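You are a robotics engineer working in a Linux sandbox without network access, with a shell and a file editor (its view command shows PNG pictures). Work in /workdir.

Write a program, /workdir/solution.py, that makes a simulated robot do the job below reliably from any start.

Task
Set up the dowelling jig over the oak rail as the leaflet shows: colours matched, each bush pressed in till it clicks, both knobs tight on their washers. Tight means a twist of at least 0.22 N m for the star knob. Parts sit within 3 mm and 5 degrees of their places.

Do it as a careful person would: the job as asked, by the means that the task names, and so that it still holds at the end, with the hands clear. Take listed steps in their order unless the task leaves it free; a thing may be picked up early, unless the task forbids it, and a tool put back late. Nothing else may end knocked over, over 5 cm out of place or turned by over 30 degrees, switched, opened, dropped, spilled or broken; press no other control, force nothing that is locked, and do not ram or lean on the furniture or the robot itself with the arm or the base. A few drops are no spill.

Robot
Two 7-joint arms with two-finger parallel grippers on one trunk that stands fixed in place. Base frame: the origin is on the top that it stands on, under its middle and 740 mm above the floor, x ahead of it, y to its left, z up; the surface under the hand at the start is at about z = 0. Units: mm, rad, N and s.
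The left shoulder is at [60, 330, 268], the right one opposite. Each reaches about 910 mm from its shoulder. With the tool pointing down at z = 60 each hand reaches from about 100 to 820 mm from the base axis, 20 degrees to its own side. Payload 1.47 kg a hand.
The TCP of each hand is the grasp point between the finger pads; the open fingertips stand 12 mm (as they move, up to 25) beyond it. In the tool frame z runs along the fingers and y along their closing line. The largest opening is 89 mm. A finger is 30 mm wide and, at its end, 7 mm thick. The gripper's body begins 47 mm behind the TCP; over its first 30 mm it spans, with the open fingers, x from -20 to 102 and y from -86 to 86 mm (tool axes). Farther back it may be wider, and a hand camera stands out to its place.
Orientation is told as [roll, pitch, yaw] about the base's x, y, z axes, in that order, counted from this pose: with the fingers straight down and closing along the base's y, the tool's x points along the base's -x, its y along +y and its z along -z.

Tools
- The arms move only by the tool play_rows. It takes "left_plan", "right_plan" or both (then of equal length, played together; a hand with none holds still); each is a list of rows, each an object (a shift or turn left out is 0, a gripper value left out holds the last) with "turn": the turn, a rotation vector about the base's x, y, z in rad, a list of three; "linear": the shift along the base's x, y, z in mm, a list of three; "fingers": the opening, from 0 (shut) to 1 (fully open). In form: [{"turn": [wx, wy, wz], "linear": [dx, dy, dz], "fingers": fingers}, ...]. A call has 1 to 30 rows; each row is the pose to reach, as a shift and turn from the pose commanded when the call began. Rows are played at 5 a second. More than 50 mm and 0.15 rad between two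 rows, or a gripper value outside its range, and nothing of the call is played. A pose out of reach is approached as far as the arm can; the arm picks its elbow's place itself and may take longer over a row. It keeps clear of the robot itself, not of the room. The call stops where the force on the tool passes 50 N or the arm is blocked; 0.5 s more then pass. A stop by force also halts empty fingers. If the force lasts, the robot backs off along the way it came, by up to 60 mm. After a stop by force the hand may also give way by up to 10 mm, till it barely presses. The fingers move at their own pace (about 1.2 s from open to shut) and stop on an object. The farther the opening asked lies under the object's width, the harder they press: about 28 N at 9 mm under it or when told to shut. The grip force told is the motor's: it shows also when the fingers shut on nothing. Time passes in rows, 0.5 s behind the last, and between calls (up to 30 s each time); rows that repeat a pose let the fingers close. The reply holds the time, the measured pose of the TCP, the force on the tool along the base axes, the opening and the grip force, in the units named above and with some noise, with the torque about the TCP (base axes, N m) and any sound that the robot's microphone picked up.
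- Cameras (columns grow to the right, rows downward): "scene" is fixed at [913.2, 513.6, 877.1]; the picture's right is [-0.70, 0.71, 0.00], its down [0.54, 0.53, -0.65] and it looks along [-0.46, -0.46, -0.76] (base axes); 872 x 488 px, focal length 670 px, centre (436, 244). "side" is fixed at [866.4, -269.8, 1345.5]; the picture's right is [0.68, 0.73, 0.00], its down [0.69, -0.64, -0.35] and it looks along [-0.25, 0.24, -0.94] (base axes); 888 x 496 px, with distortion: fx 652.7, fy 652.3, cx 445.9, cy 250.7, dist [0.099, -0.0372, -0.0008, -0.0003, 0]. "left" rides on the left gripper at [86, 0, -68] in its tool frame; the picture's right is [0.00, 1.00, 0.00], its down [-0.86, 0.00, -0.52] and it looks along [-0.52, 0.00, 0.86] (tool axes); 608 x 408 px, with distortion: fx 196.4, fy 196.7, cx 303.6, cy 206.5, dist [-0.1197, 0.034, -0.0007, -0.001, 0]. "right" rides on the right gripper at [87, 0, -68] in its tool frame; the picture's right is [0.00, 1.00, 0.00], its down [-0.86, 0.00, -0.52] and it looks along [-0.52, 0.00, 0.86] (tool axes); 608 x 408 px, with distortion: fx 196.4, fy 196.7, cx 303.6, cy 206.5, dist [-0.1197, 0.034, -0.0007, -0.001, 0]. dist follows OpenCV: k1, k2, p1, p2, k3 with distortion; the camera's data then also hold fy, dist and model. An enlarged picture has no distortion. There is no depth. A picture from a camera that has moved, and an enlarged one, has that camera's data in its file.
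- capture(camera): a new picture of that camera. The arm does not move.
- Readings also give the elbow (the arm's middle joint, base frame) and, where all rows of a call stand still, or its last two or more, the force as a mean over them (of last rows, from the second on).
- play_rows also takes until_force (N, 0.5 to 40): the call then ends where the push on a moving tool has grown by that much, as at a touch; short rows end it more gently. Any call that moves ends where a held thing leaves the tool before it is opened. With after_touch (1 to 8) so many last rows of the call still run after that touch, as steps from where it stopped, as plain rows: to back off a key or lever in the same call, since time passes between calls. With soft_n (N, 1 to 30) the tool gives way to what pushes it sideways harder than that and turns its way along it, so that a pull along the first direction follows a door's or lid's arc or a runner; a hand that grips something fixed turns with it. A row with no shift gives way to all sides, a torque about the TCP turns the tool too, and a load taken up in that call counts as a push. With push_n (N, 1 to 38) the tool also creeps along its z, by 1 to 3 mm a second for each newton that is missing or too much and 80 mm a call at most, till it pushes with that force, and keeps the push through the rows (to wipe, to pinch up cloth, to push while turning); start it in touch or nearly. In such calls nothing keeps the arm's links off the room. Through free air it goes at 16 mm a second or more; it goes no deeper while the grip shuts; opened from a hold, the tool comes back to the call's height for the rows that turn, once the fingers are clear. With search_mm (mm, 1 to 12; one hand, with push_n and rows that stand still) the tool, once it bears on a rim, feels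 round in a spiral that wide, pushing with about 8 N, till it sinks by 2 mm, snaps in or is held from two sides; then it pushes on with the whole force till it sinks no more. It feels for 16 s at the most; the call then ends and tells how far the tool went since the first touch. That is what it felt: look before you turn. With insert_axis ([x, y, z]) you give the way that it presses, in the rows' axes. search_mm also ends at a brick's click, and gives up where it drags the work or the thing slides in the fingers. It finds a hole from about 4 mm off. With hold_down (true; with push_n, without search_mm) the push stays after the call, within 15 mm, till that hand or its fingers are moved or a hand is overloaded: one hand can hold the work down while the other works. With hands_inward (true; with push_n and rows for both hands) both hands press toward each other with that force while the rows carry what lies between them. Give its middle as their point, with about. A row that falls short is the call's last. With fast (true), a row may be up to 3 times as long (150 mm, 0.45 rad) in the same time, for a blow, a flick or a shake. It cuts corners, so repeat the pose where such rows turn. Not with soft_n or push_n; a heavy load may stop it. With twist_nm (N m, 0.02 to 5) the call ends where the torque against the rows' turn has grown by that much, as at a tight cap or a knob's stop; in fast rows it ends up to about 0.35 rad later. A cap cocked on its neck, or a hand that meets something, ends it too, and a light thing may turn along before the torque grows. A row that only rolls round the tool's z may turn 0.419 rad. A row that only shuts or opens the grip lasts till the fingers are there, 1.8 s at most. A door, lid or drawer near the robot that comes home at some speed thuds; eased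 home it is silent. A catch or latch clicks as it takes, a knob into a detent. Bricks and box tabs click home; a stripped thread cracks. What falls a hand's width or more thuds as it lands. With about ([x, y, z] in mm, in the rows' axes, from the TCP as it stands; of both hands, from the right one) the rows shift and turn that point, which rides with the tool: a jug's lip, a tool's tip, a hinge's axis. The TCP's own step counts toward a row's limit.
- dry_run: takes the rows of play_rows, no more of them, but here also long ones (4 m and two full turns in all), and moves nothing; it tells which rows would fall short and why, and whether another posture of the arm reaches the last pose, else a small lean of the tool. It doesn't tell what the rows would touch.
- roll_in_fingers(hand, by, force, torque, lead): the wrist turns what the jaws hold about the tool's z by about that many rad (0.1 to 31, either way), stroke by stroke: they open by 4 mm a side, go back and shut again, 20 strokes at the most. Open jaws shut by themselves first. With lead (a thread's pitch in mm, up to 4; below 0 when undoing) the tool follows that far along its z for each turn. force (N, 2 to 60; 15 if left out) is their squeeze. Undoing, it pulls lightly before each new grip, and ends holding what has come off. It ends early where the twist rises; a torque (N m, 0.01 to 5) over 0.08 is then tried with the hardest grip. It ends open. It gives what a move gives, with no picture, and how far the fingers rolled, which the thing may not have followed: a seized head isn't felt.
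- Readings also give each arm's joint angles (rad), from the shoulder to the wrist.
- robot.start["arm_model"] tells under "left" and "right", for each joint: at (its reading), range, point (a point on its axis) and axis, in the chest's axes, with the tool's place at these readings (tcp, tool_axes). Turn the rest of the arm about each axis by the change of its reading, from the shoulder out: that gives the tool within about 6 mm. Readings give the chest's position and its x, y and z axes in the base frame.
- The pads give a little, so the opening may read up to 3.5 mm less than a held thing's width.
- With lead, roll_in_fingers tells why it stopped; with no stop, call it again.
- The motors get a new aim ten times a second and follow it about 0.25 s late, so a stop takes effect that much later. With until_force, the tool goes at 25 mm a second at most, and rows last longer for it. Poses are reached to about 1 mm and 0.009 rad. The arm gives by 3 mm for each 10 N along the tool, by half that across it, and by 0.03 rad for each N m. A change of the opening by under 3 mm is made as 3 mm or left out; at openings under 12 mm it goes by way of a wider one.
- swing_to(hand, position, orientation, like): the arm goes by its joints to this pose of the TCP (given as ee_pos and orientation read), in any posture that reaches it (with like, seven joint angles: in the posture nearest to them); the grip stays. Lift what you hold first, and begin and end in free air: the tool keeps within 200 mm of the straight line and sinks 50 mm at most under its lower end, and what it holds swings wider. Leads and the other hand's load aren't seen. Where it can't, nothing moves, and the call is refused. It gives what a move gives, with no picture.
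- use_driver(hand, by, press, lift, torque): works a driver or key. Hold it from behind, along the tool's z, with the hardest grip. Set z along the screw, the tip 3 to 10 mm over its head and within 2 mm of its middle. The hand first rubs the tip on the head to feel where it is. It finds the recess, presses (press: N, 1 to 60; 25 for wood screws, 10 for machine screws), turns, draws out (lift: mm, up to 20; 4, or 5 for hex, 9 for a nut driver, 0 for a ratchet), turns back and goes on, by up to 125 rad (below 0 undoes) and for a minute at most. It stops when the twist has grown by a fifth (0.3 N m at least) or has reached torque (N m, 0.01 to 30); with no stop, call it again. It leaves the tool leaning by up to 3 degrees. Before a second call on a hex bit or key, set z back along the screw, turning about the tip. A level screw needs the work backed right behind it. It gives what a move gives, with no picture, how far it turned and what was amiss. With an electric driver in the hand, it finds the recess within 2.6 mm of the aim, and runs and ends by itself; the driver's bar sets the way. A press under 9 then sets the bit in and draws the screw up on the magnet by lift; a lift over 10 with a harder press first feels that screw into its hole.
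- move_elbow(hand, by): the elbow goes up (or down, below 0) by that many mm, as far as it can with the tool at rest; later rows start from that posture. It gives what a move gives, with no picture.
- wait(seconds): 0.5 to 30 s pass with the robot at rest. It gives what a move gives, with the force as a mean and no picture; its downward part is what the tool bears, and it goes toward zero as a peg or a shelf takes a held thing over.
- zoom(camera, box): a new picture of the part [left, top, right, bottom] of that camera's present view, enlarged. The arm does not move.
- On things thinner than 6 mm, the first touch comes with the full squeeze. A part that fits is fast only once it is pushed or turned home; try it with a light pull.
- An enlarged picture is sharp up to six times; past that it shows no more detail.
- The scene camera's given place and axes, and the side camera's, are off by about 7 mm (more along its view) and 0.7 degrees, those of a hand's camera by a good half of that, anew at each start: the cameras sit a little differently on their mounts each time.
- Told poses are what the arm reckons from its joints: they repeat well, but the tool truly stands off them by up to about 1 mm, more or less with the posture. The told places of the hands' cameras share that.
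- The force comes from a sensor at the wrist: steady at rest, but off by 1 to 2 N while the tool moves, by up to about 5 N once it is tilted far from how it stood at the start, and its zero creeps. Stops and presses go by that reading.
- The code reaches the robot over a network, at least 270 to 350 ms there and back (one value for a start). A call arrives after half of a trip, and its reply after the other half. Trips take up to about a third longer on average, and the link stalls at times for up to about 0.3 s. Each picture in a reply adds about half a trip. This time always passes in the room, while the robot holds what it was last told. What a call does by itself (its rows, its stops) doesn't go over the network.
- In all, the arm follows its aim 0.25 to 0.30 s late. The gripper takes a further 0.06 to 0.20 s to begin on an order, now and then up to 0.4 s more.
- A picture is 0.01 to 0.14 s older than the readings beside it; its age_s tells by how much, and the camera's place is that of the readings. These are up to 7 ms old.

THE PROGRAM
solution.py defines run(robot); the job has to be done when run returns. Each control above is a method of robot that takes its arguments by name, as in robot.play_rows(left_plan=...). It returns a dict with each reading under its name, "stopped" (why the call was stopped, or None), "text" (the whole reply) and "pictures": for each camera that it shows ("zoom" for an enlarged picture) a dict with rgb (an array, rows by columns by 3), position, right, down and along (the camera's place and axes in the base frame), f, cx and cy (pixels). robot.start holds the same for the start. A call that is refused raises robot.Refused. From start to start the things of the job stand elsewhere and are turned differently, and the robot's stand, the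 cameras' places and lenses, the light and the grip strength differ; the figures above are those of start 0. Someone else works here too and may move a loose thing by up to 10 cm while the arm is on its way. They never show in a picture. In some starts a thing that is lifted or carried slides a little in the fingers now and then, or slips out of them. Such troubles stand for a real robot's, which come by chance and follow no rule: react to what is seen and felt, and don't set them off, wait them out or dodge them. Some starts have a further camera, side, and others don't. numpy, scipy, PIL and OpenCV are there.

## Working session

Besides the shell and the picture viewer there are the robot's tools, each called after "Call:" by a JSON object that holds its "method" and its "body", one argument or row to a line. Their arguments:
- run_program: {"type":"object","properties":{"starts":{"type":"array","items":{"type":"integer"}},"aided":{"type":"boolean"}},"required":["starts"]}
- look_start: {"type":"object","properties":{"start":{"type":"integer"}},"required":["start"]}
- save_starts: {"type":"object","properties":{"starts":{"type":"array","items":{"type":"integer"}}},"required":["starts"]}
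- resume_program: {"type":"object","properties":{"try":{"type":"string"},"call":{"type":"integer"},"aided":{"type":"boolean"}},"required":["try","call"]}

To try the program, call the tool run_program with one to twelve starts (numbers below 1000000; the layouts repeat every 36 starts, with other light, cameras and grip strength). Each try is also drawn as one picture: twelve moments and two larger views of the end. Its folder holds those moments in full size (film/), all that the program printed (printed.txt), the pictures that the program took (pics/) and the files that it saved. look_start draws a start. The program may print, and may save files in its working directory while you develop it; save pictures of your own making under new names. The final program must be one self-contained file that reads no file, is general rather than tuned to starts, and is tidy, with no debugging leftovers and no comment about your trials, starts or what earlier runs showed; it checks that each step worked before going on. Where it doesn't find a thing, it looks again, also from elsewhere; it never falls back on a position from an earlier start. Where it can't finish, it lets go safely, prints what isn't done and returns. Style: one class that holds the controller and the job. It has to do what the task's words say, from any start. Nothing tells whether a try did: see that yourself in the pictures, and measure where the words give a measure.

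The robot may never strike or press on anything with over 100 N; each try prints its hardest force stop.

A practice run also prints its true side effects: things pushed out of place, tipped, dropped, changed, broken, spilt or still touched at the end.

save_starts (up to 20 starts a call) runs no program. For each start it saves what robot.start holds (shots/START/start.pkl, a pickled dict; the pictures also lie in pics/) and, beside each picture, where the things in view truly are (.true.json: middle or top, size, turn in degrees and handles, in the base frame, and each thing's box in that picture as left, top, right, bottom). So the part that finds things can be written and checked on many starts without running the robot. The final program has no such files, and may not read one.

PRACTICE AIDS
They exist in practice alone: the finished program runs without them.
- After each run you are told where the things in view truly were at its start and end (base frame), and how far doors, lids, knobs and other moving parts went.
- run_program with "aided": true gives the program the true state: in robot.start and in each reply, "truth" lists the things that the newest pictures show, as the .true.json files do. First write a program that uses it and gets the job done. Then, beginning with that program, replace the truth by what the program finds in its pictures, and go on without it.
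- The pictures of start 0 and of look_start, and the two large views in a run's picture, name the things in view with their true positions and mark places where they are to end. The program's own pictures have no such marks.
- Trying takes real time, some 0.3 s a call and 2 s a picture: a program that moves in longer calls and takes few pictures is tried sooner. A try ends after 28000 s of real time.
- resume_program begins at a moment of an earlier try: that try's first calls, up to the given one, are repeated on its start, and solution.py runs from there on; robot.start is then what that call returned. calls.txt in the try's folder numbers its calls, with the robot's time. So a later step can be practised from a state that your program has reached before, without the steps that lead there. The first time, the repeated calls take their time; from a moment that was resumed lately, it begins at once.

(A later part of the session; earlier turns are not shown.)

```bash
cd /workdir && cp final_v2.py solution.py && wc -l solution.py && ls && ls runs/035_start116 && cat runs/035_start116/out.txt | head -80
```

```text
1925 solution.py
__pycache__
build.sh
dev
exp.sh
final_v1.py
final_v2.py
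m.png
m0.png
m1.png
m2.png
mont.py
pics
runs
scan.sh
shots
solution.py
start0
summ.py
tr.sh
calls.txt
film
film.png
log.pkl
out.txt
pics
printed.txt
snaps.pkl
solution.py
0 0s back_off 
36 64s  route 2
46 83s  route 2
64 123s survey bed(404,-241,0 t0) leaflet(667,-95,3 t0) board(617,-403,1 t0) rail(182,-9,20 t6) bar(222,61,22 t0) tray(194,39,-0 t0) red(538,-474,17 t1) knob 1(559,-331,30 t1) knob 2(777,-441,7 t177) yellow(585,-534,13 t90) blue(689,-490,14 t68)
64 123s PLAN rail right home c2.9 [ 0.   0.  20.1] 13 tilts -0 0 cpu 1.2
65 128s  route 2
68 132s  glance rail s0.96 d [-0.4  0.4 -0.9] [-1. -2.  4.] 
70 138s  lower -0.1 F [ 0.  -0.1  0.4]
73 142s  held s0.95 [ 0.6  0.5 20.1] d [ 0.1 -0.  -0.2] [ 6. -0. -4.] o 45.9 Fz -1.1
73 142s pick rail True
76 149s  glance bed s0.81 d [-0.6  0.8 -0.1] [-0.  0.  2.] 
78 151s  held s0.95 [ 0.3  0.2 20.3] d [-0.3 -0.3  0.3] [2. 3. 1.] o 45.9 Fz -1.3
80 154s  held s0.95 [ 0.6  0.  19.6] d [ 0.3 -0.2 -0.8] [ 1.  2. -2.] o 45.9 Fz -0.9
82 158s  lower 2.7 F [-2.4 -2.6  3.8]
84 163s insert right 
88 169s  examine rail s0.97 [ 402.7 -240.4   22.3] t0 err[ 0.7  0.6 -1.7] t0 rel [-0.7  0.1 -1.7]
88 169s install rail 
88 169s PLAN bar right home c1.4 [ 0.   0.  19.4] 13 tilts -0 0 cpu 1.0
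91 174s  glance bar s0.90 d [-0.2 -0.9  0.4] [4. 7. 3.] 
93 180s  lower 0.8 F [ 0.1 -0.1  0.4]
96 185s  held s0.86 [ 0.2 -0.2 20.2] d [0.4 0.6 0.2] [-3.  0. -2.] o 40.0 Fz -3.0
96 185s pick bar True
99 192s  glance bed s0.88 d [-0.2 -0.8 -0.1] [-1. -0.  2.] 
101 195s  held s0.91 [ 0.6  0.1 20.3] d [0.4 0.3 0.1] [-1.  5.  1.] o 40.0 Fz -2.8
103 198s  held s0.89 [ 0.8  0.1 20.1] d [ 0.1  0.1 -0.3] [-1. -0. -3.] o 40.0 Fz -2.9
105 203s  lower 1.2 F [-0.4 -0.2 -2.6]
107 207s insert right 
111 213s  examine bar s0.88 [ 403.4 -240.2   41.5] t0 err[ 0.4  0.8 -0.5] t0 rel [ 0.6  0.  -0.5]
111 213s install bar 
111 213s PLAN red right home c1.5 [ 0.  0. 19.] 13 tilts 1 0 cpu 3.6
114 222s  glance red s0.95 d [-0.3 -0.5 -0.4] [-2.  3. -5.] 
116 227s  lower 0.0 F [0.1 0.1 0.5]
119 232s  held s0.87 [-0.8  0.1 19.8] d [-0.6  0.3  0.6] [-1.  1. -0.] o 25.7 Fz -0.2
119 232s pick red True
121 235s  glance bed s0.90 d [-0.  -0.1 -0.1] [ 1. -1.  1.] 
122 235s  held s0.89 [-0.5  0.1 19.8] d [ 0.4 -0.  -0. ] [ 1. 24. -0.] o 25.7 Fz 0.0
124 240s  held s0.87 [-0.1  0.3 19.3] d [ 0.3  0.2 -0.4] [ 1. 15. -0.] o 25.7 Fz 0.2
126 244s  lower 10.2 F [0. 0. 0.]
127 247s    . play_rows [ 370.7 -281.    73.5] F [0.7 0.4 1.4] Tz 0.01 o 23.9 stopped in row 2 (right hand): it sank and bears again, or is held from two sides; the commanded pose is now the measured one
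129 251s insert right 
133 256s  examine red s0.95 [ 370.7 -279.5   53.9] t0 err[ 0.7  0.5 -1.6] t0 rel [-0.3  1.  -0.1]
136 260s  glance red s0.93 d [-0.1 -0.1  0.2] [ 5. -7. -2.] 
139 268s  lower 8.0 F [-0.1  0.   1.5]
140 270s    . play_rows [ 371.5 -279.5   84.2] F [-5.7 -1.  17.6] Tz 0.0 o 0.0 heard: snap
142 274s press red True
146 280s  examine red s0.96 [ 371.2 -279.5   53.1] t0 err[ 0.2  0.5 -1.4] t0 rel [-0.1  0.6 -0.9]
146 280s install red 
146 280s PLAN yellow right (array([ 452., -588.,   18.]), 0) c3.8 [-0.   0.  20.3] 13 tilts -30 60 cpu 10.0
149 295s  glance yellow s0.85 d [-0.9 -0.5 -1.5] [ 0. -1. -8.] 
151 301s  lower 0.1 F [-0.3 -0.1  1.3]
154 306s  held s0.78 [ 1.4  0.1 18.8] d [ 1.6  0.1 -1.7] [ 0. 44.  2.] o 23.9 Fz 0.6
154 306s pick yellow True
154 306s  route 2
157 311s  held s0.79 [-1.6  0.1 21.7] d [-3. -0.  3.] [ 0. 93.  3.] o 23.9 Fz -0.6
159 316s  lower 5.4 F [-0.9  0.9  0.2]
161 320s put_down right 
165 326s  examine yellow s0.88 [ 454.1 -585.6   15.8] t1 err[ 0.2  0.4 -1.7] t0 rel [-236.9 -255.6  -38.2]
165 326s PLAN yellow right home c1.0 [ 0.  0. 19.] 13 tilts 0 0 cpu 4.3
168 334s  glance yellow s0.93 d [ 0.2 -0.3  0.2] [-10.  -2.  -9.] 
170 339s  lower -0.2 F [0.1 0.  0.5]
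173 344s  held s0.52 [ 0.1 -0.2 18.9] d [-0.3  0.  -0.1] [-1. 21.  0.] o 26.0 Fz 0.0
173 344s pick yellow True
175 347s  glance bed s0.90 d [-0.1  0.  -0.6] [-0. -2. -1.] 
176 347s  held s0.82 [-0.4 -0.  20.7] d [-0.5  0.1  1.8] [ -0. -68.  -0.] o 26.0 Fz 0.1
178 351s  held s0.80 [-1.3 -0.2 20.7] d [-0.9 -0.2 -0.1] [0. 0. 1.] o 26.0 Fz 0.2
180 354s  lower 9.8 F [ 0.1 -0.1  0. ]
181 360s    . play_rows [ 400.9 -241.7   73.5] F [1.  0.2 0.7] Tz 0.02 o 25.1 stopped in row 2 (right hand): it sank and bears again, or is held from two sides; the commanded pose is now the measured one
183 364s insert right 
187 370s  examine yellow s0.91 [ 403.  -241.1   53.6] t0 err[ 1.   0.9 -1.9] t0 rel [-0.2 -0.3 -0.4]
190 374s  glance yellow s0.91 d [-0.4 -0.2  0.1] [-7.  3.  3.] 
193 382s  lower 8.0 F [0.2 0.  1.6]
195 385s    . play_rows [ 402.9 -240.5   84.3] F [-10.2  -3.   26.8] Tz 0.0 o 0.0 heard: snap
197 390s press yellow True
201 396s  examine yellow s0.92 [ 403.2 -241.3   52.9] t0 err[ 0.2  0.7 -1.6] t0 rel [-0.2 -0.6 -1.1]
201 396s install yellow 
201 396s PLAN blue right home c4.0 [10.   0.  20.3] 13 tilts 8 -60 cpu 5.3
204 407s  glance blue s0.82 d [-1.4  0.6 -0.2] [-4. -2. -7.] 
206 412s  lower -0.5 F [0.2 0.4 0.5]
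209 417s  held s0.76 [10.3 -0.1 18.2] d [-0.   0.2 -1.9] [   1. -146.   -8.] o 23.9 Fz 0.0
209 417s pick blue True
```

```bash
cd /workdir && cat dev/off.py
```

```text
"""offline helpers: load the program's code and a run's pictures"""
import pickle,time,types,sys,glob,json,os
os.chdir('/workdir')
exec(compile(''.join(open(f).read() for f in sorted(glob.glob('dev/p[1-8]*.py'))),'all','exec'))
np.set_printoptions(precision=2,suppress=True,linewidth=170)
def loadrun(d):
    log=pickle.load(open(d+'/log.pkl','rb'))
    files=sorted((f for f in glob.glob(d+'/pics/*.png') if not os.path.basename(f).startswith('000')),key=lambda f:int(os.path.basename(f).split('_')[0]))
    it=iter(files)
    for c,p in log[0][2]['pictures'].items(): p['file']=f'{d}/pics/000_{c}.png'
    for n,k,r in log[1:]:
        for c,p in r.get('pictures',{}).items(): p['file']=next(it,None)
    return log
def withrgb(r):
    r=dict(r); r['pictures']={c:dict(p,rgb=cv2.imread(p['file'])[:,:,::-1].copy()) for c,p in r.get('pictures',{}).items()}
    return r
class Replay:
    class Refused(Exception): pass
    def __init__(s,d): s.log=loadrun(d); s.start=withrgb(s.log[0][2]); s.i=0
    def __getattr__(s,name):
        def call(**k):
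            s.i+=1; n,kk,r=s.log[s.i]
            assert n==name,(s.i,n,name)
            if 'refused' in r: raise s.Refused(r['refused'])
            return withrgb(r)
        return call
def viewat(j,i):
    """the view of logged call i"""
    rb=j.robot
    for n,k,r in rb.log[:i]: j.state.update({a:b for a,b in r.items() if a!='pictures'})
    rb.i=i-1; k=rb.log[i][1]; return j.look(k['camera'],np.array(k['box'][:2]),np.array(k['box'][2:]))
def zooms(j): return [i for i,(n,k,r) in enumerate(j.robot.log) if n=='zoom']
NAMES={'grey jig bed':'bed','oak rail':'rail','guide bar':'bar','thick washer':'washer','red drill bush':'red','yellow drill bush':'yellow','blue drill bush':'blue','star knob':'knob','dowelling jig leaflet':'leaflet','bush board':'board','guide bar board':'tray'}
def truths(log,upto=None):
    out=[]
    for n,k,r in log[:upto]:
        for t in r.get('truth') or []:
            if t['name'] in NAMES and not any(a==NAMES[t['name']] and np.linalg.norm(np.array(t['centre'])-b['centre'])<8 for a,b in out): out.append((NAMES[t['name']],t))
    return out
def overlay(view,solids,others=(),scale=1):
    im=np.clip(view['rgb'][:,:,::-1]*125,0,255).astype(np.uint8); im=cv2.resize(im,None,fx=scale,fy=scale)
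    if solids:
        P,n,o=edges(view,solids,others)
        for u in project(view,P): cv2.circle(im,(int((u[0]+.5)*scale*16-8),int((u[1]+.5)*scale*16-8)),14,(255,0,255),-1,cv2.LINE_AA,4)
    return im
def tile(ims,cols,out='m.png',w=None):
    if w: ims=[cv2.resize(i,(w,int(i.shape[0]*w/i.shape[1])),interpolation=cv2.INTER_AREA) for i in ims]
    ims=list(ims)+[np.zeros_like(ims[0])]*(-len(ims)%cols)
    cv2.imwrite(out,np.vstack([np.hstack(ims[i:i+cols]) for i in range(0,len(ims),cols)]))
CENTRE={'bed':33,'board':11,'tray':8.5,'leaflet':133,'knob':-8.1,'red':-5.5,'yellow':-5.5,'blue':-5.5}
def err(name,T,tr):
    c=apply(T,CENTRE.get(kind(name),0)*Z)
    t=min((t for n,t in tr if n==kind(name)),key=lambda t:np.linalg.norm(np.array(t['centre'])-c),default=None)
    if t is None: return name+' ?'
    e=c-t['centre']; s='%s %.1f,%.1f,%.1f'%(name,*e)
    if not MODELS[kind(name)][0]['round']: s+=' y%.1f'%wrapped(np.degrees(heading(T[:3,0]))-t['yaw'],180 if name in('rail',) else 360)
    dt=np.degrees(angle(T[:3,2],Z))-(t.get('tilt') or 0)
    if kind(name) in('washer','rail'): dt=wrapped(dt,180)
    return s+(' t%.0f'%dt if abs(dt)>2.5 else '')
def state_at(d,method,n=-1,name=None):
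    """a JigSetter with the beliefs it had on entering the n-th call of a method"""
    j=JigSetter(Replay(d)); sn=pickle.load(open(d+'/snaps.pkl','rb'))
    s=[x for x in sn if x['method']==method and (name is None or any(isinstance(a,str) and a==name for a in x['args']))][n]
    for k in ('things','held','mount','done','active','bare','bench'): setattr(j,k,s[k])
    j.calibrated=set(HANDS); j.snap=s
    if j.bench is not None: j.top=cv2.fillConvexPoly(j.bench.copy(),cv2.convexHull(cv2.findNonZero(j.bench)),1)
    for n_,k,r in j.robot.log[:s['i']]: j.state.update({a:b for a,b in r.items() if a!='pictures'})
    j.next_zooms=[i for i in zooms(j) if i>=s['i']]
    return j
def rect(view,T,xs,ys,z,scale):
    """the plane z of frame T as the view shows it"""
    u,v=np.meshgrid(np.arange(*xs,1/scale),np.arange(*ys,1/scale)[::-1])
    return np.clip(sample(view['rgb'],project(view,apply(T,np.dstack([u,v,u*0+z]))))[:,:,::-1]*115,0,255).astype(np.uint8)
def dimfit(make,x,items,rs=(1.5,1,.7,.5,.4,.3,.3),prior=1.0):
    """fit named dimensions; items = [(views, T, others, spread)], each with its own pose"""
    keys=list(x); x0=np.array([x[k] for k in keys],float); v=x0.copy(); Ts=[it[1] for it in items]
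    for reach in rs:
        n=len(keys)+6*len(items); N=np.zeros((n,n)); b=np.zeros(n)
        N[:len(keys),:len(keys)]=np.eye(len(keys))/prior**2; b[:len(keys)]=-(v-x0)/prior**2
        m0=make(dict(zip(keys,v)))
        for q,(views,T0,others,spread) in enumerate(items):
            T=Ts[q]; sl=slice(len(keys)+6*q,len(keys)+6*q+6); P=np.diag(1/np.square(spread))
            N[sl,sl]+=P; b[sl]-=P@np.r_[T[:3,3]-T0[:3,3],turn_vector(T[:3,:3]@T0[:3,:3].T)]
            for view in views:
                sol=placed(m0,T); hid=in_line(view,sol,others+view['own']+view['robot'])
                _,_,owner=edges(view,sol,hid); pts,across,shift,sup=match(view,sol,hid,reach)
                w=np.sqrt(sup/(1+(shift/reach)**2)/8)/max(.15,.4*reach)
                J=np.zeros((len(pts),n)); J[:,sl]=np.c_[across,np.cross(pts-T[:3,3],across)]
                for c in range(len(keys)):
                    m1=placed(make(dict(zip(keys,v+0.05*np.eye(len(keys))[c]))),T)
                    for i in np.unique(owner):
                        r=owner==i; a,b_=sol[i],m1[i]
                        loc=apply(inverse(a['T']),pts[r])/np.maximum(a['half'],1e-6)*b_['half']
                        J[r,c]=((apply(b_['T'],loc)-pts[r])*across[r]).sum(1)/0.05
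                J*=w[:,None]; N+=J.T@J; b+=J.T@(shift*w)
        s=np.linalg.solve(N,b); v+=s[:len(keys)]
        for q in range(len(items)):
            d=s[len(keys)+6*q:][:6]; Ts[q]=pose(Ts[q][:3,3]+d[:3],turn(d[3:])@Ts[q][:3,:3])
    sd=np.sqrt(np.diag(np.linalg.inv(N)))
    print(' '.join('%s=%.2f(%.2f)'%(k,a,e) for k,a,e in zip(keys,v,sd)))
    return dict(zip(keys,v)),Ts
```

```bash
cd /workdir && sed -n 81,200p runs/035_start116/out.txt | cut -c1-260
```

```text
211 422s  glance bed s0.86 d [ 0.2  0.  -1.8] [ 1.  2. -2.] 
212 422s  held s0.79 [10.3 -0.1 18.5] d [ 0.1 -0.1  0.3] [  1.   0. -10.] o 23.9 Fz 0.2
214 426s  held s0.73 [10.5 -0.1 19.1] d [0.2 0.  0.6] [ 1. 34. -9.] o 23.9 Fz -0.2
216 430s  lower 4.9 F [ 0.   1.4 -0.3]
218 434s insert right 
222 440s  examine blue s0.94 [ 434.  -201.9   53.5] t0 err[ 1.   0.1 -2. ] t0 rel [-0.3  0.3 -0.5]
225 444s  glance blue s0.94 d [-0.3  0.1  0.2] [-6. -2. 10.] 
228 451s  lower 8.0 F [ 0.2 -0.1  1.1]
230 455s    . play_rows [ 434.4 -201.6   84.2] F [-10.1  -4.2  28.6] Tz 0.01 o 0.0 heard: snap
232 459s press blue True
236 465s  examine blue s0.95 [ 434.9 -201.4   52.6] t0 err[ 0.9  0.6 -1.9] t0 rel [ 0.6 -0.1 -1.4]
236 465s install blue 
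236 465s !! install the washer 1 isn't found
236 465s PRINT Setback: the washer 1 isn't found.
237 468s back_off 
270 530s survey bed(404,-240,-0 t0) leaflet(666,-94,4 t0) board(616,-403,1 t0) tray(194,39,-1 t0) knob 1(778,-441,7 t179) knob 2(560,-331,30 t3) washer 1(583,-372,11 t36)
270 530s PLAN washer 1 right (array([456., 156.,  13.]), 36) c2.2 [ 6.   0.  22.9] 13 tilts -6 -6 cpu 21.0
273 557s  glance washer 1 s0.72 d [-1.6  3.2  0.3] [-6. -0. -0.] 
275 562s  lower -0.5 F [0.5 0.  0.4]
278 566s  held s0.91 [10.2 -0.1 15.6] d [ 4.2 -0.5 -7.7] [ -0. 589.   0.] o 25.7 Fz 0.0
278 566s pick washer 1 True
281 577s  lower 6.4 F [0.3 0.3 0.7]
283 581s put_down right 
283 581s lay_aside right 
287 587s  examine washer 1 s0.70 [ 523.5 -604.7    1.7] t1 err[ 0.5  0.3 -1.3] t0 rel [-327.  -321.4  -48.7]
287 587s PLAN washer 1 right home c1.9 [ 0.   0.  22.9] 13 tilts -1 0 cpu 16.4
290 607s  glance washer 1 s0.94 d [0.1 0.3 0.3] [-3.  1.  2.] 
292 612s  lower -0.2 F [0.3 0.2 1.2]
295 617s  held s0.88 [ 0.2 -0.3 23.2] d [-0.1 -0.2 -0.2] [-1.  6.  0.] o 23.9 Fz -0.2
295 617s pick washer 1 True
297 620s  glance bed s0.91 d [-0.8 -0.  -0.2] [ 0.  1. -0.] 
298 620s  held s0.92 [ 0.5 -0.2 22.7] d [ 0.4  0.1 -0.5] [-1.  4.  0.] o 23.9 Fz -0.1
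300 625s  held s0.93 [ 0.8  0.1 22.5] d [ 0.2  0.2 -0.2] [-1.  9.  0.] o 23.9 Fz 0.0
302 629s  lower 1.9 F [ 0.2 -0.1  0.6]
304 634s insert right 
308 639s  examine washer 1 s0.95 [ 476.9 -149.2   49.6] t0 err[ 0.9  0.8 -1.4] t0 rel [-0.6 -0.4 -1.4]
308 639s install washer 1 
308 639s !! install the washer 2 isn't found
308 639s PRINT Setback: the washer 2 isn't found.
309 642s back_off 
358 746s survey bed(404,-240,-0 t0) leaflet(667,-94,5 t0) board(617,-403,0 t0) tray(195,39,-1 t0) knob 1(523,-326,19 t93) knob 2(777,-441,7 t177)
358 746s !! install the washer 2 isn't found
358 746s PRINT Setback: the washer 2 isn't found.
359 751s back_off 
394 825s survey bed(404,-241,-0 t0) leaflet(667,-94,4 t0) board(617,-403,1 t0) tray(194,39,-1 t0) knob 1(777,-441,7 t177) knob 2(522,-325,19 t91)
394 825s !! install the washer 2 isn't found
394 825s PRINT Setback: the washer 2 isn't found.
394 825s back_off 
423 878s  route 2
434 902s  route 2
441 917s survey bed(404,-240,-0 t0) leaflet(666,-94,5 t0) board(616,-402,1 t0) tray(194,39,-1 t0) knob 1(777,-441,7 t179) knob 2(522,-325,19 t91)
441 917s !! install the washer 2 isn't found
441 917s PRINT Setback: the washer 2 isn't found.
441 917s back_off 
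476 992s survey bed(404,-241,-0 t0) leaflet(667,-94,4 t0) board(617,-403,0 t0) tray(194,38,-1 t0) knob 1(778,-441,7 t177) knob 2(522,-325,19 t91)
476 992s !! install the washer 2 isn't found
476 992s PRINT Setback: the washer 2 isn't found.
477 996s back_off 
512 1077s survey bed(404,-241,-1 t0) leaflet(667,-94,4 t0) board(617,-403,1 t0) tray(194,39,-1 t0) knob 1(777,-441,6 t179) knob 2(522,-325,19 t88)
512 1077s !! install the washer 2 isn't found
512 1077s PRINT Setback: the washer 2 isn't found.
512 1077s back_off 
547 1147s survey bed(404,-240,-1 t0) leaflet(666,-94,4 t0) board(616,-402,1 t0) tray(194,39,-1 t0) knob 1(778,-441,7 t178) knob 2(522,-325,19 t91)
547 1147s !! install the washer 2 isn't found
547 1147s PRINT Setback: the washer 2 isn't found.
547 1147s back_off 
548 1151s back_off 
548 1151s PRINT Not done: the washer 2 isn't fixed in its place; the knob 1 isn't fixed in its place; the knob 2 isn't fixed in its place.
548 1151s back_off 
548 1151s back_off 
548 1151s END cpu 231
```

```bash
cd /workdir && cat dev/p4_seeing.py
```

```text
    # -------------------------------------------------------------- seeing

    @staticmethod
    def optics(picture):
        axes = Rotation.from_matrix(np.c_[picture["right"], picture["down"], picture["along"]]).as_matrix()
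        return dict(told=pose(picture["position"], axes), dist=picture.get("dist"),
                    f=np.array([picture["f"], picture.get("fy", picture["f"])]),
                    centre=np.array([picture["cx"], picture["cy"]]) - 0.5)

    def read_lens(self, hand):
        """A hand camera's optics, its place on the tool, and the gains that give the bench its colour."""
        pictures = self.state.get("pictures", {})
        picture = pictures.get(hand) or self.call("capture", camera=hand)["pictures"][hand]
        rgb = picture["rgb"].reshape(-1, 3).astype(np.float32)
        green = (rgb[:, 1] > 1.12 * rgb[:, 0]) & (rgb[:, 1] > 1.05 * rgb[:, 2]) & (rgb[:, 1] > 40)
        lens = self.optics(picture)
        return dict(lens, on_tool=inverse(self.tool(hand)) @ lens["told"], size=picture["rgb"].shape[1::-1],
                    gain=np.float32([0.77, 1, 0.885]) / np.median(rgb[green] if green.any() else rgb, 0))

    def look(self, hand, low, high):
        """An enlarged picture of a box of the camera's view, with all that is needed to measure in it."""
        size = np.array(self.lens[hand]["size"])
        half = np.clip(((np.array(high) - low) / size).max(), 0.17, 1) * size / 2
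        middle = np.clip((np.array(high) + low) / 2, half, size - half)
        box = np.r_[middle - half, middle + half].round().astype(int).tolist()
        picture = self.call("zoom", camera=hand, box=box)["pictures"]["zoom"]
        view, other = self.optics(picture), HANDS[hand == "left"]
        own = [s for s in placed(hand_model(self.opening(hand)), self.tool(hand)) if not s.get("lens")]
        return dict(view, T=view["told"] @ self.mount[hand], hand=hand, tool=self.tool(hand),
                    rgb=cv2.GaussianBlur(picture["rgb"] * self.lens[hand]["gain"], (0, 0), 0.7),
                    doubt=0.3 if hand in self.calibrated else 2.0,
                    own=own + placed(self.load(hand), self.tool(hand)), fingers=own,
                    robot=self.columns() + self.robot_solids(other, self.joints(other), self.opening(other)))

    def close_up(self, hand, corners, pad):
        """A picture of what lies between the corners and up to `pad` mm round them."""
        lens = self.lens[hand]
        eye = self.tool(hand) @ lens["on_tool"] @ self.mount[hand]
        uv = project(dict(lens, T=eye), corners)
        pad *= lens["f"] / max((corners.mean(0) - eye[:3, 3]) @ eye[:3, 2], 20)
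        return self.look(hand, np.clip(uv.min(0) - pad, 0, lens["size"]), np.clip(uv.max(0) + pad, 0, lens["size"]))

    def overview(self, attempt):
        """Pictures of the whole bench from high above, from other places at each attempt."""
        views = []
        for hand in HANDS:
            self.rise(hand, TALLEST + 70)
        for hand, side in zip(HANDS, (1, -1)):
            for x, y in ((280, 220), (560, 360), (680, 90)):
                spot = np.array([x + 50 * (attempt % 2), side * (y + 70 * ((attempt + 1) % 3 - 1)), 400])
                targets = np.array([pose(spot - back * X, turn(yaw * Z) @ turn(0.15 * Y) @ DOWN)
                                    for back in (0, 50) for yaw in (0, 0.3, -0.3)])
                Q, cost = self.postures(hand, targets, self.obstacles(hand), FULL_OPENING, self.held[hand])
                best = np.argmin(cost + np.arange(len(cost)))
                if np.isfinite(cost[best]):
                    self.travel(hand, Q[best], targets[best])
                    size = np.array(self.lens[hand]["size"])
                    views += [self.look(hand, size * (u, v), size * (u + 0.5, v + 0.5))
                              for u in (0.03, 0.47) for v in (0, 0.35)]
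        return views

    def vantages(self, point, far, count, hands=HANDS):
        """Take a hand's camera to places from which it sees a point from different sides; yields the hand."""
        tours = []
        for hand in hands:
            eye = self.lens[hand]["on_tool"] @ self.mount[hand]
            choices = list(itertools.product(np.arange(12) * np.pi / 6, (-0.4, -0.1, 0.2, 0.8), (1, 1.45)))
            turns = [turn(yaw * Z) @ turn(tilt * Y) @ DOWN for yaw, tilt, _ in choices]
            ranges = far * np.array(choices)[:, 2]
            targets = np.array([pose(point - R @ apply(eye, d * unit(Z - 0.12 * Y)), R) for R, d in zip(turns, ranges)])
            obstacles = self.obstacles(hand)
            cost = self.postures(hand, targets, obstacles, self.opening(hand), self.held[hand])[1]
            cost += 2.5 * ranges / far + 4 * bool(self.held[hand])
            sights = unit((targets @ eye)[:, :3, 3] - point)
            cost += 3 * ramp(np.arccos(sights[:, 2]), 0.55, 1.1) + 9 * (targets[:, 2, 3] < 105)
            for s in obstacles + self.columns():
                if s["corners"][:, 2].max() > 90:
                    cost[trace(s, point, sights, 12) < ranges] += 6
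            chosen, total = [], 0.0 if hand == self.active else 1.5
            for _ in range(count):
                best = cost.argmin()
                chosen, total = chosen + [targets[best]], total + cost[best]
                cost += 5 * ramp(np.arccos(np.clip(sights @ sights[best], -1, 1)), 0.75, 0.1)
            tours.append((total, hand, chosen))
        total, hand, chosen = min(tours, key=lambda tour: tour[0])
        if not np.isfinite(total):
            raise RuntimeError("no camera can get a close look")
        for target in chosen:
            Q, cost = self.postures(hand, target[None], self.obstacles(hand), self.opening(hand), self.held[hand])
            if np.isfinite(cost[0]):
                self.travel(hand, Q[0], target)
                yield hand

    def calibrate(self, hand):
        """Find how the camera really sits on the hand, from its views of the fingers and of the bed."""
        bed, shots = self.things["bed"], []
        self.set_fingers(hand, 40)
        for _ in self.vantages(apply(bed, PLATE_TOP * Z), 290, 3, [hand]):
            fingers = placed(hand_model(self.opening(hand))[:8], self.tool(hand))
            shots.append((self.close_up(hand, corners_of([s for s in fingers if s["paint"]]), 8), fingers))
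            shots.append((self.close_up(hand, corners_of(MODELS["bed"], bed), 20), None))
        prior, gone = np.diag(1 / np.square([12, 12, 0.4, 0.001, 0.001, 0.05] + [3.5] * 3 + [0.006] * 3)), np.zeros(12)
        for reach in (7, 6, 5, 4, 3, 2.2, 1.5, 1, 0.7, 0.5, 0.4, 0.4):
            normal, pull = prior.copy(), -prior @ gone
            for view, fingers in shots:
                view.update(T=view["told"] @ self.mount[hand], doubt=0.2 if fingers else 0.6)
                R, eye, solids = view["T"][:3, :3], view["T"][:3, 3], fingers or placed(MODELS["bed"], bed)
                others = [] if fingers else in_line(view, solids, view["own"] + view["robot"] + self.scene("bed"))
                J, misfit = equations(view, solids, others, reach * (0.7 if fingers else 1), eye)
                of_bed = np.c_[J[:, :3], J[:, 3:] + np.cross(eye - bed[:3, 3], J[:, :3])] * (fingers is None)
                J = np.c_[of_bed, -J[:, :3] @ R, -J[:, 3:] @ R]
                normal, pull = normal + J.T @ J, pull + J.T @ misfit
            step = np.linalg.solve(normal, pull)
            bed, gone = pose(bed[:3, 3] + step[:3], turn(step[3:6]) @ bed[:3, :3]), gone + step
            self.mount[hand] = self.mount[hand] @ pose(step[6:9], turn(step[9:]))
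        self.calibrated.add(hand)
        self.things["bed"] = level(bed)

    # ------------------------------------------------------------- finding

    def paint_maps(self, views):
        """A function that gives the bench's map of a paint, less what the known things account for."""
        leaflet = placed(MODELS["leaflet"][:1], self.things["leaflet"]) if "leaflet" in self.things else []
        for view in views:
            view["T"] = view["told"] @ self.mount[view["hand"]]
            view["sight"] = sight_map(view, view["own"] + view["robot"] + TRUNK + leaflet)

        def maps(paint, height):
            image = paint_map(views, paint, height)
            for name, T in self.things.items():
                for s in placed(self.model(name), T):
                    if name == "leaflet" or s["paint"] in (paint, *RIVALS.get(paint, ())):
                        blank(image, s, 4 + 0.4 * abs(s["corners"][:, 2].max() - height) * (name != "leaflet"))
            return image

        return maps

    def map_bench(self, views):
        """Where the bench top is bare, and how far it extends."""
        self.bare = (self.paint_maps(views)("green", 0) > 0.5).astype(np.uint8)
        _, labels, stats, _ = cv2.connectedComponentsWithStats(
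            cv2.morphologyEx(self.bare, cv2.MORPH_OPEN, np.ones((5, 5))))
        top = np.isin(labels, 1 + np.flatnonzero(stats[1:, cv2.CC_STAT_AREA] > 1500)).astype(np.uint8)
        if not top.any():
            raise RuntimeError("the bench top isn't seen")
        self.top = cv2.fillConvexPoly(top, cv2.convexHull(cv2.findNonZero(top)), 1)
        self.bench = self.top.copy()
        for s in TRUNK + self.columns():
            blank(self.bench, s, 16)

    def missing(self):
        """The parts whose whereabouts aren't known."""
        known = [*self.things, *self.done, *(load[0] for load in self.held.values() if load)]
        return [name for name in PARTS if name not in known]

    def find_large(self, name, views, guesses=()):
        """Find one of the large things in the overview; tells whether it is there."""
        model, loose = self.model(name), name in ("rail", "bar")
        self.things.pop(name, None)
        heights = {"rail": [16], "bar": [6, 22]}.get(name, [0])
        seen = sightings(model, heights, self.paint_maps(views), self.bench, 3)
        starts = [T for score, T in seen if score > max(0.3, 0.8 * seen[0][0])]
        if name == "board":
            starts = [T @ pose(R=turn(k * np.pi / 2 * Z)) for T in starts[:1] for k in range(4)]
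        spread = (12, 12, 6, 0.2, 0.2, 0.1) if loose else (12, 12, 0.5, 0.001, 0.001, 0.1)
        fits = [fit(model, T, views, self.scene(), spread, WIDE[:-2]) for T in [*starts, *guesses]]
        T, score = max(fits, key=lambda f: f[1], default=(None, 0))
        if score > 0.25:
            self.things[name] = T
        return name in self.things

    def find_round(self, spots):
        """Look at (kinds, point) spots from close by, and tell which part is there and how it lies."""
        found = []
        while spots:
            near = [np.linalg.norm(p - spots[0][1]) < 150 for _, p in spots]
            group, spots = [s for s, n in zip(spots, near) if n], [s for s, n in zip(spots, near) if not n]
            shots = [[self.close_up(hand, p[None], 38) for _, p in group]
                     for hand in self.vantages(np.mean([p for _, p in group], 0), 260, 2)]
            for (kinds, p), pair in zip(group, zip(*shots)):
                fits = [(*fit_round(MODELS[k], p, pair, self.scene()), k) for k in kinds]
                found.append(max(fits, key=lambda f: f[1]))
        for T, score, k in sorted(found, key=lambda f: -f[1]):
            free = [name for name in self.missing() if kind(name) == k]
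            taken = [self.things[name][:3, 3] for name in self.things if is_round(name)]
            if free and score > 0.45 and all(np.linalg.norm(p - T[:3, 3]) > 9 for p in taken):
                self.things[free[0]] = T

    def spot_round(self, views, extra):
        """Where the overview shows something like the round parts that are still missing."""
        missing, spots = [kind(name) for name in self.missing()], []
        for kinds in (["red"], ["blue"], ["yellow", "washer"], ["knob"]):
            wanted = sum(k in kinds for k in missing)
            if wanted:
                seen = sightings(MODELS[kinds[-1]], (4, 16, 28), self.paint_maps(views), self.bench, wanted + extra)
                spots += [(kinds, T[:3, 3]) for _, T in seen]
        return spots

    def survey(self):
        """Find everything anew."""
        self.surveys += 1
        views = self.overview(self.surveys - 1)
        before, self.things = self.things, {}
        self.map_bench(views)
        if not all(self.find_large(name, views) for name in ("leaflet", "bed")):
            self.things = before
            raise RuntimeError("the bed or the leaflet isn't found")
        for hand in sorted(set(HANDS) - self.calibrated, key=lambda hand: hand != self.active):
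            self.calibrate(hand)
        for view in views:
            view["doubt"] = 0.8
        guesses = {name: [T] for name, T in before.items()}
        for name in self.missing()[:bool(before)]:
            guesses.setdefault(name, []).append(self.things["bed"] @ home(name))
        guesses["leaflet"] = [self.things["leaflet"]]
        for name in ("leaflet", "board", "rail", "bar", "tray"):
            if name not in PARTS or name in self.missing():
                self.find_large(name, views, guesses.get(name, ()))
        self.things.setdefault("leaflet", guesses["leaflet"][0])
        self.find_round(self.spot_round(views, 0))
        self.find_round(self.spot_round(views, 2) + [([kind(name)], T[:3, 3]) for name in self.missing()
                                                     if is_round(name) for T in guesses.get(name, ())])

    def examine(self, name):
        """Measure a thing anew from two sides, near where it should be.

        Outlines tell a small tilt poorly, so a part over its place counts as level unless it looks clearly otherwise.
        """
        guess, model, scene = self.things[name], self.model(name), self.scene(name)
        far, pad, corners = (220, 42, guess[None, :3, 3]) if is_round(name) else (270, 25, corners_of(model, guess))
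        views = [self.close_up(hand, corners, pad) for hand in self.vantages(guess[:3, 3], far, 2)]
        starts = spun(guess, 18)[:3] if kind(name) == "knob" else [guess]
        spread = (6, 6, 0.6, 0.002, 0.002, 0.1) if name == "bed" else (6, 6, 5, 0.15, 0.15, 0.2)
        fits = [fit(model, start, views, scene, spread, reaches) for start in starts for reaches in (NARROW, WIDE)]
        if is_round(name) and max(score for _, score in fits) < 0.75:
            fits.append(fit_round(model, guess[:3, 3], views, scene))
        if name != "bed" and self.over_home(name):
            seat = apply(self.things["bed"], home(name)[:3, 3])
            for start, z in itertools.product(starts, (seat[2], guess[2, 3])):
                T, score = fit(model, shifted(level(start), (*seat[:2], z) - start[:3, 3] * (1, 1, 0)), views, scene,
                               (2, 2, 3, 0.01, 0.01, 0.2), NARROW[2:])
                fits.append((T, 1.1 * score))
        T, score = max(fits, key=lambda f: f[1])
        if score < 0.45:
            raise RuntimeError(f"the {name} isn't where it was")
        self.things[name] = level(T) if name == "bed" else T

    def glance(self, hand, name, spread):
        """Measure a thing anew in one picture from where the hand is; tells whether it is still about there.

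        A thing that such a picture has missed, and that closer looks then found unmoved, counts as there.
        """
        before, model = self.things[name], self.model(name)
        view = self.close_up(hand, corners_of(model, before), 14)
        T, score = fit(model, before, [view], self.scene(name), spread, NARROW)
        unmoved = np.linalg.norm(self.unseen.pop(name, np.inf) - before[:3, 3]) < 2.5
        if score < 0.5 or np.linalg.norm(T[:3, 3] - before[:3, 3]) > 5:
            if not unmoved:
                self.unseen[name] = before[:3, 3]
            return unmoved
        self.things[name] = level(T) if name == "bed" else T
        return True

    def measure_held(self, hand):
        """Find how the part really sits between the fingers; tells whether it is seen there."""
        (name, expected), tool, scene = self.held[hand], self.tool(hand), self.scene()
        model, axes, expected = self.model(name), tool[:3, :3], shifted(expected, -expected[1, 3] * Y)
        view = self.close_up(hand, corners_of(model, tool @ expected), 12)
        views = [dict(view, own=view["fingers"])]
        spread = (4, 0.25, 4, 0.012, 0.15, 0.03 if is_round(name) else 0.008)
        fits = [fit(model, tool @ expected, views, scene, spread, NARROW[skip:], axes) for skip in (3, 0)]
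        if max(score for _, score in fits) < 0.7:
            starts = [tool @ pose(shift) @ pose(expected[:3, 3], turn(lean * Y) @ expected[:3, :3])
                      for shift in (-7 * X, 7 * X, 6 * Z) for lean in ((-0.4, 0, 0.4) if is_round(name) else (0,))]
            fits += [fit(model, start, views, scene, spread, WIDE, axes) for start in starts]
        T, score = max(fits, key=lambda f: f[1] + 0.02 * (f is fits[0]))
        if score > 0.35:
            self.held[hand] = name, inverse(tool) @ T
        return score > 0.35
```

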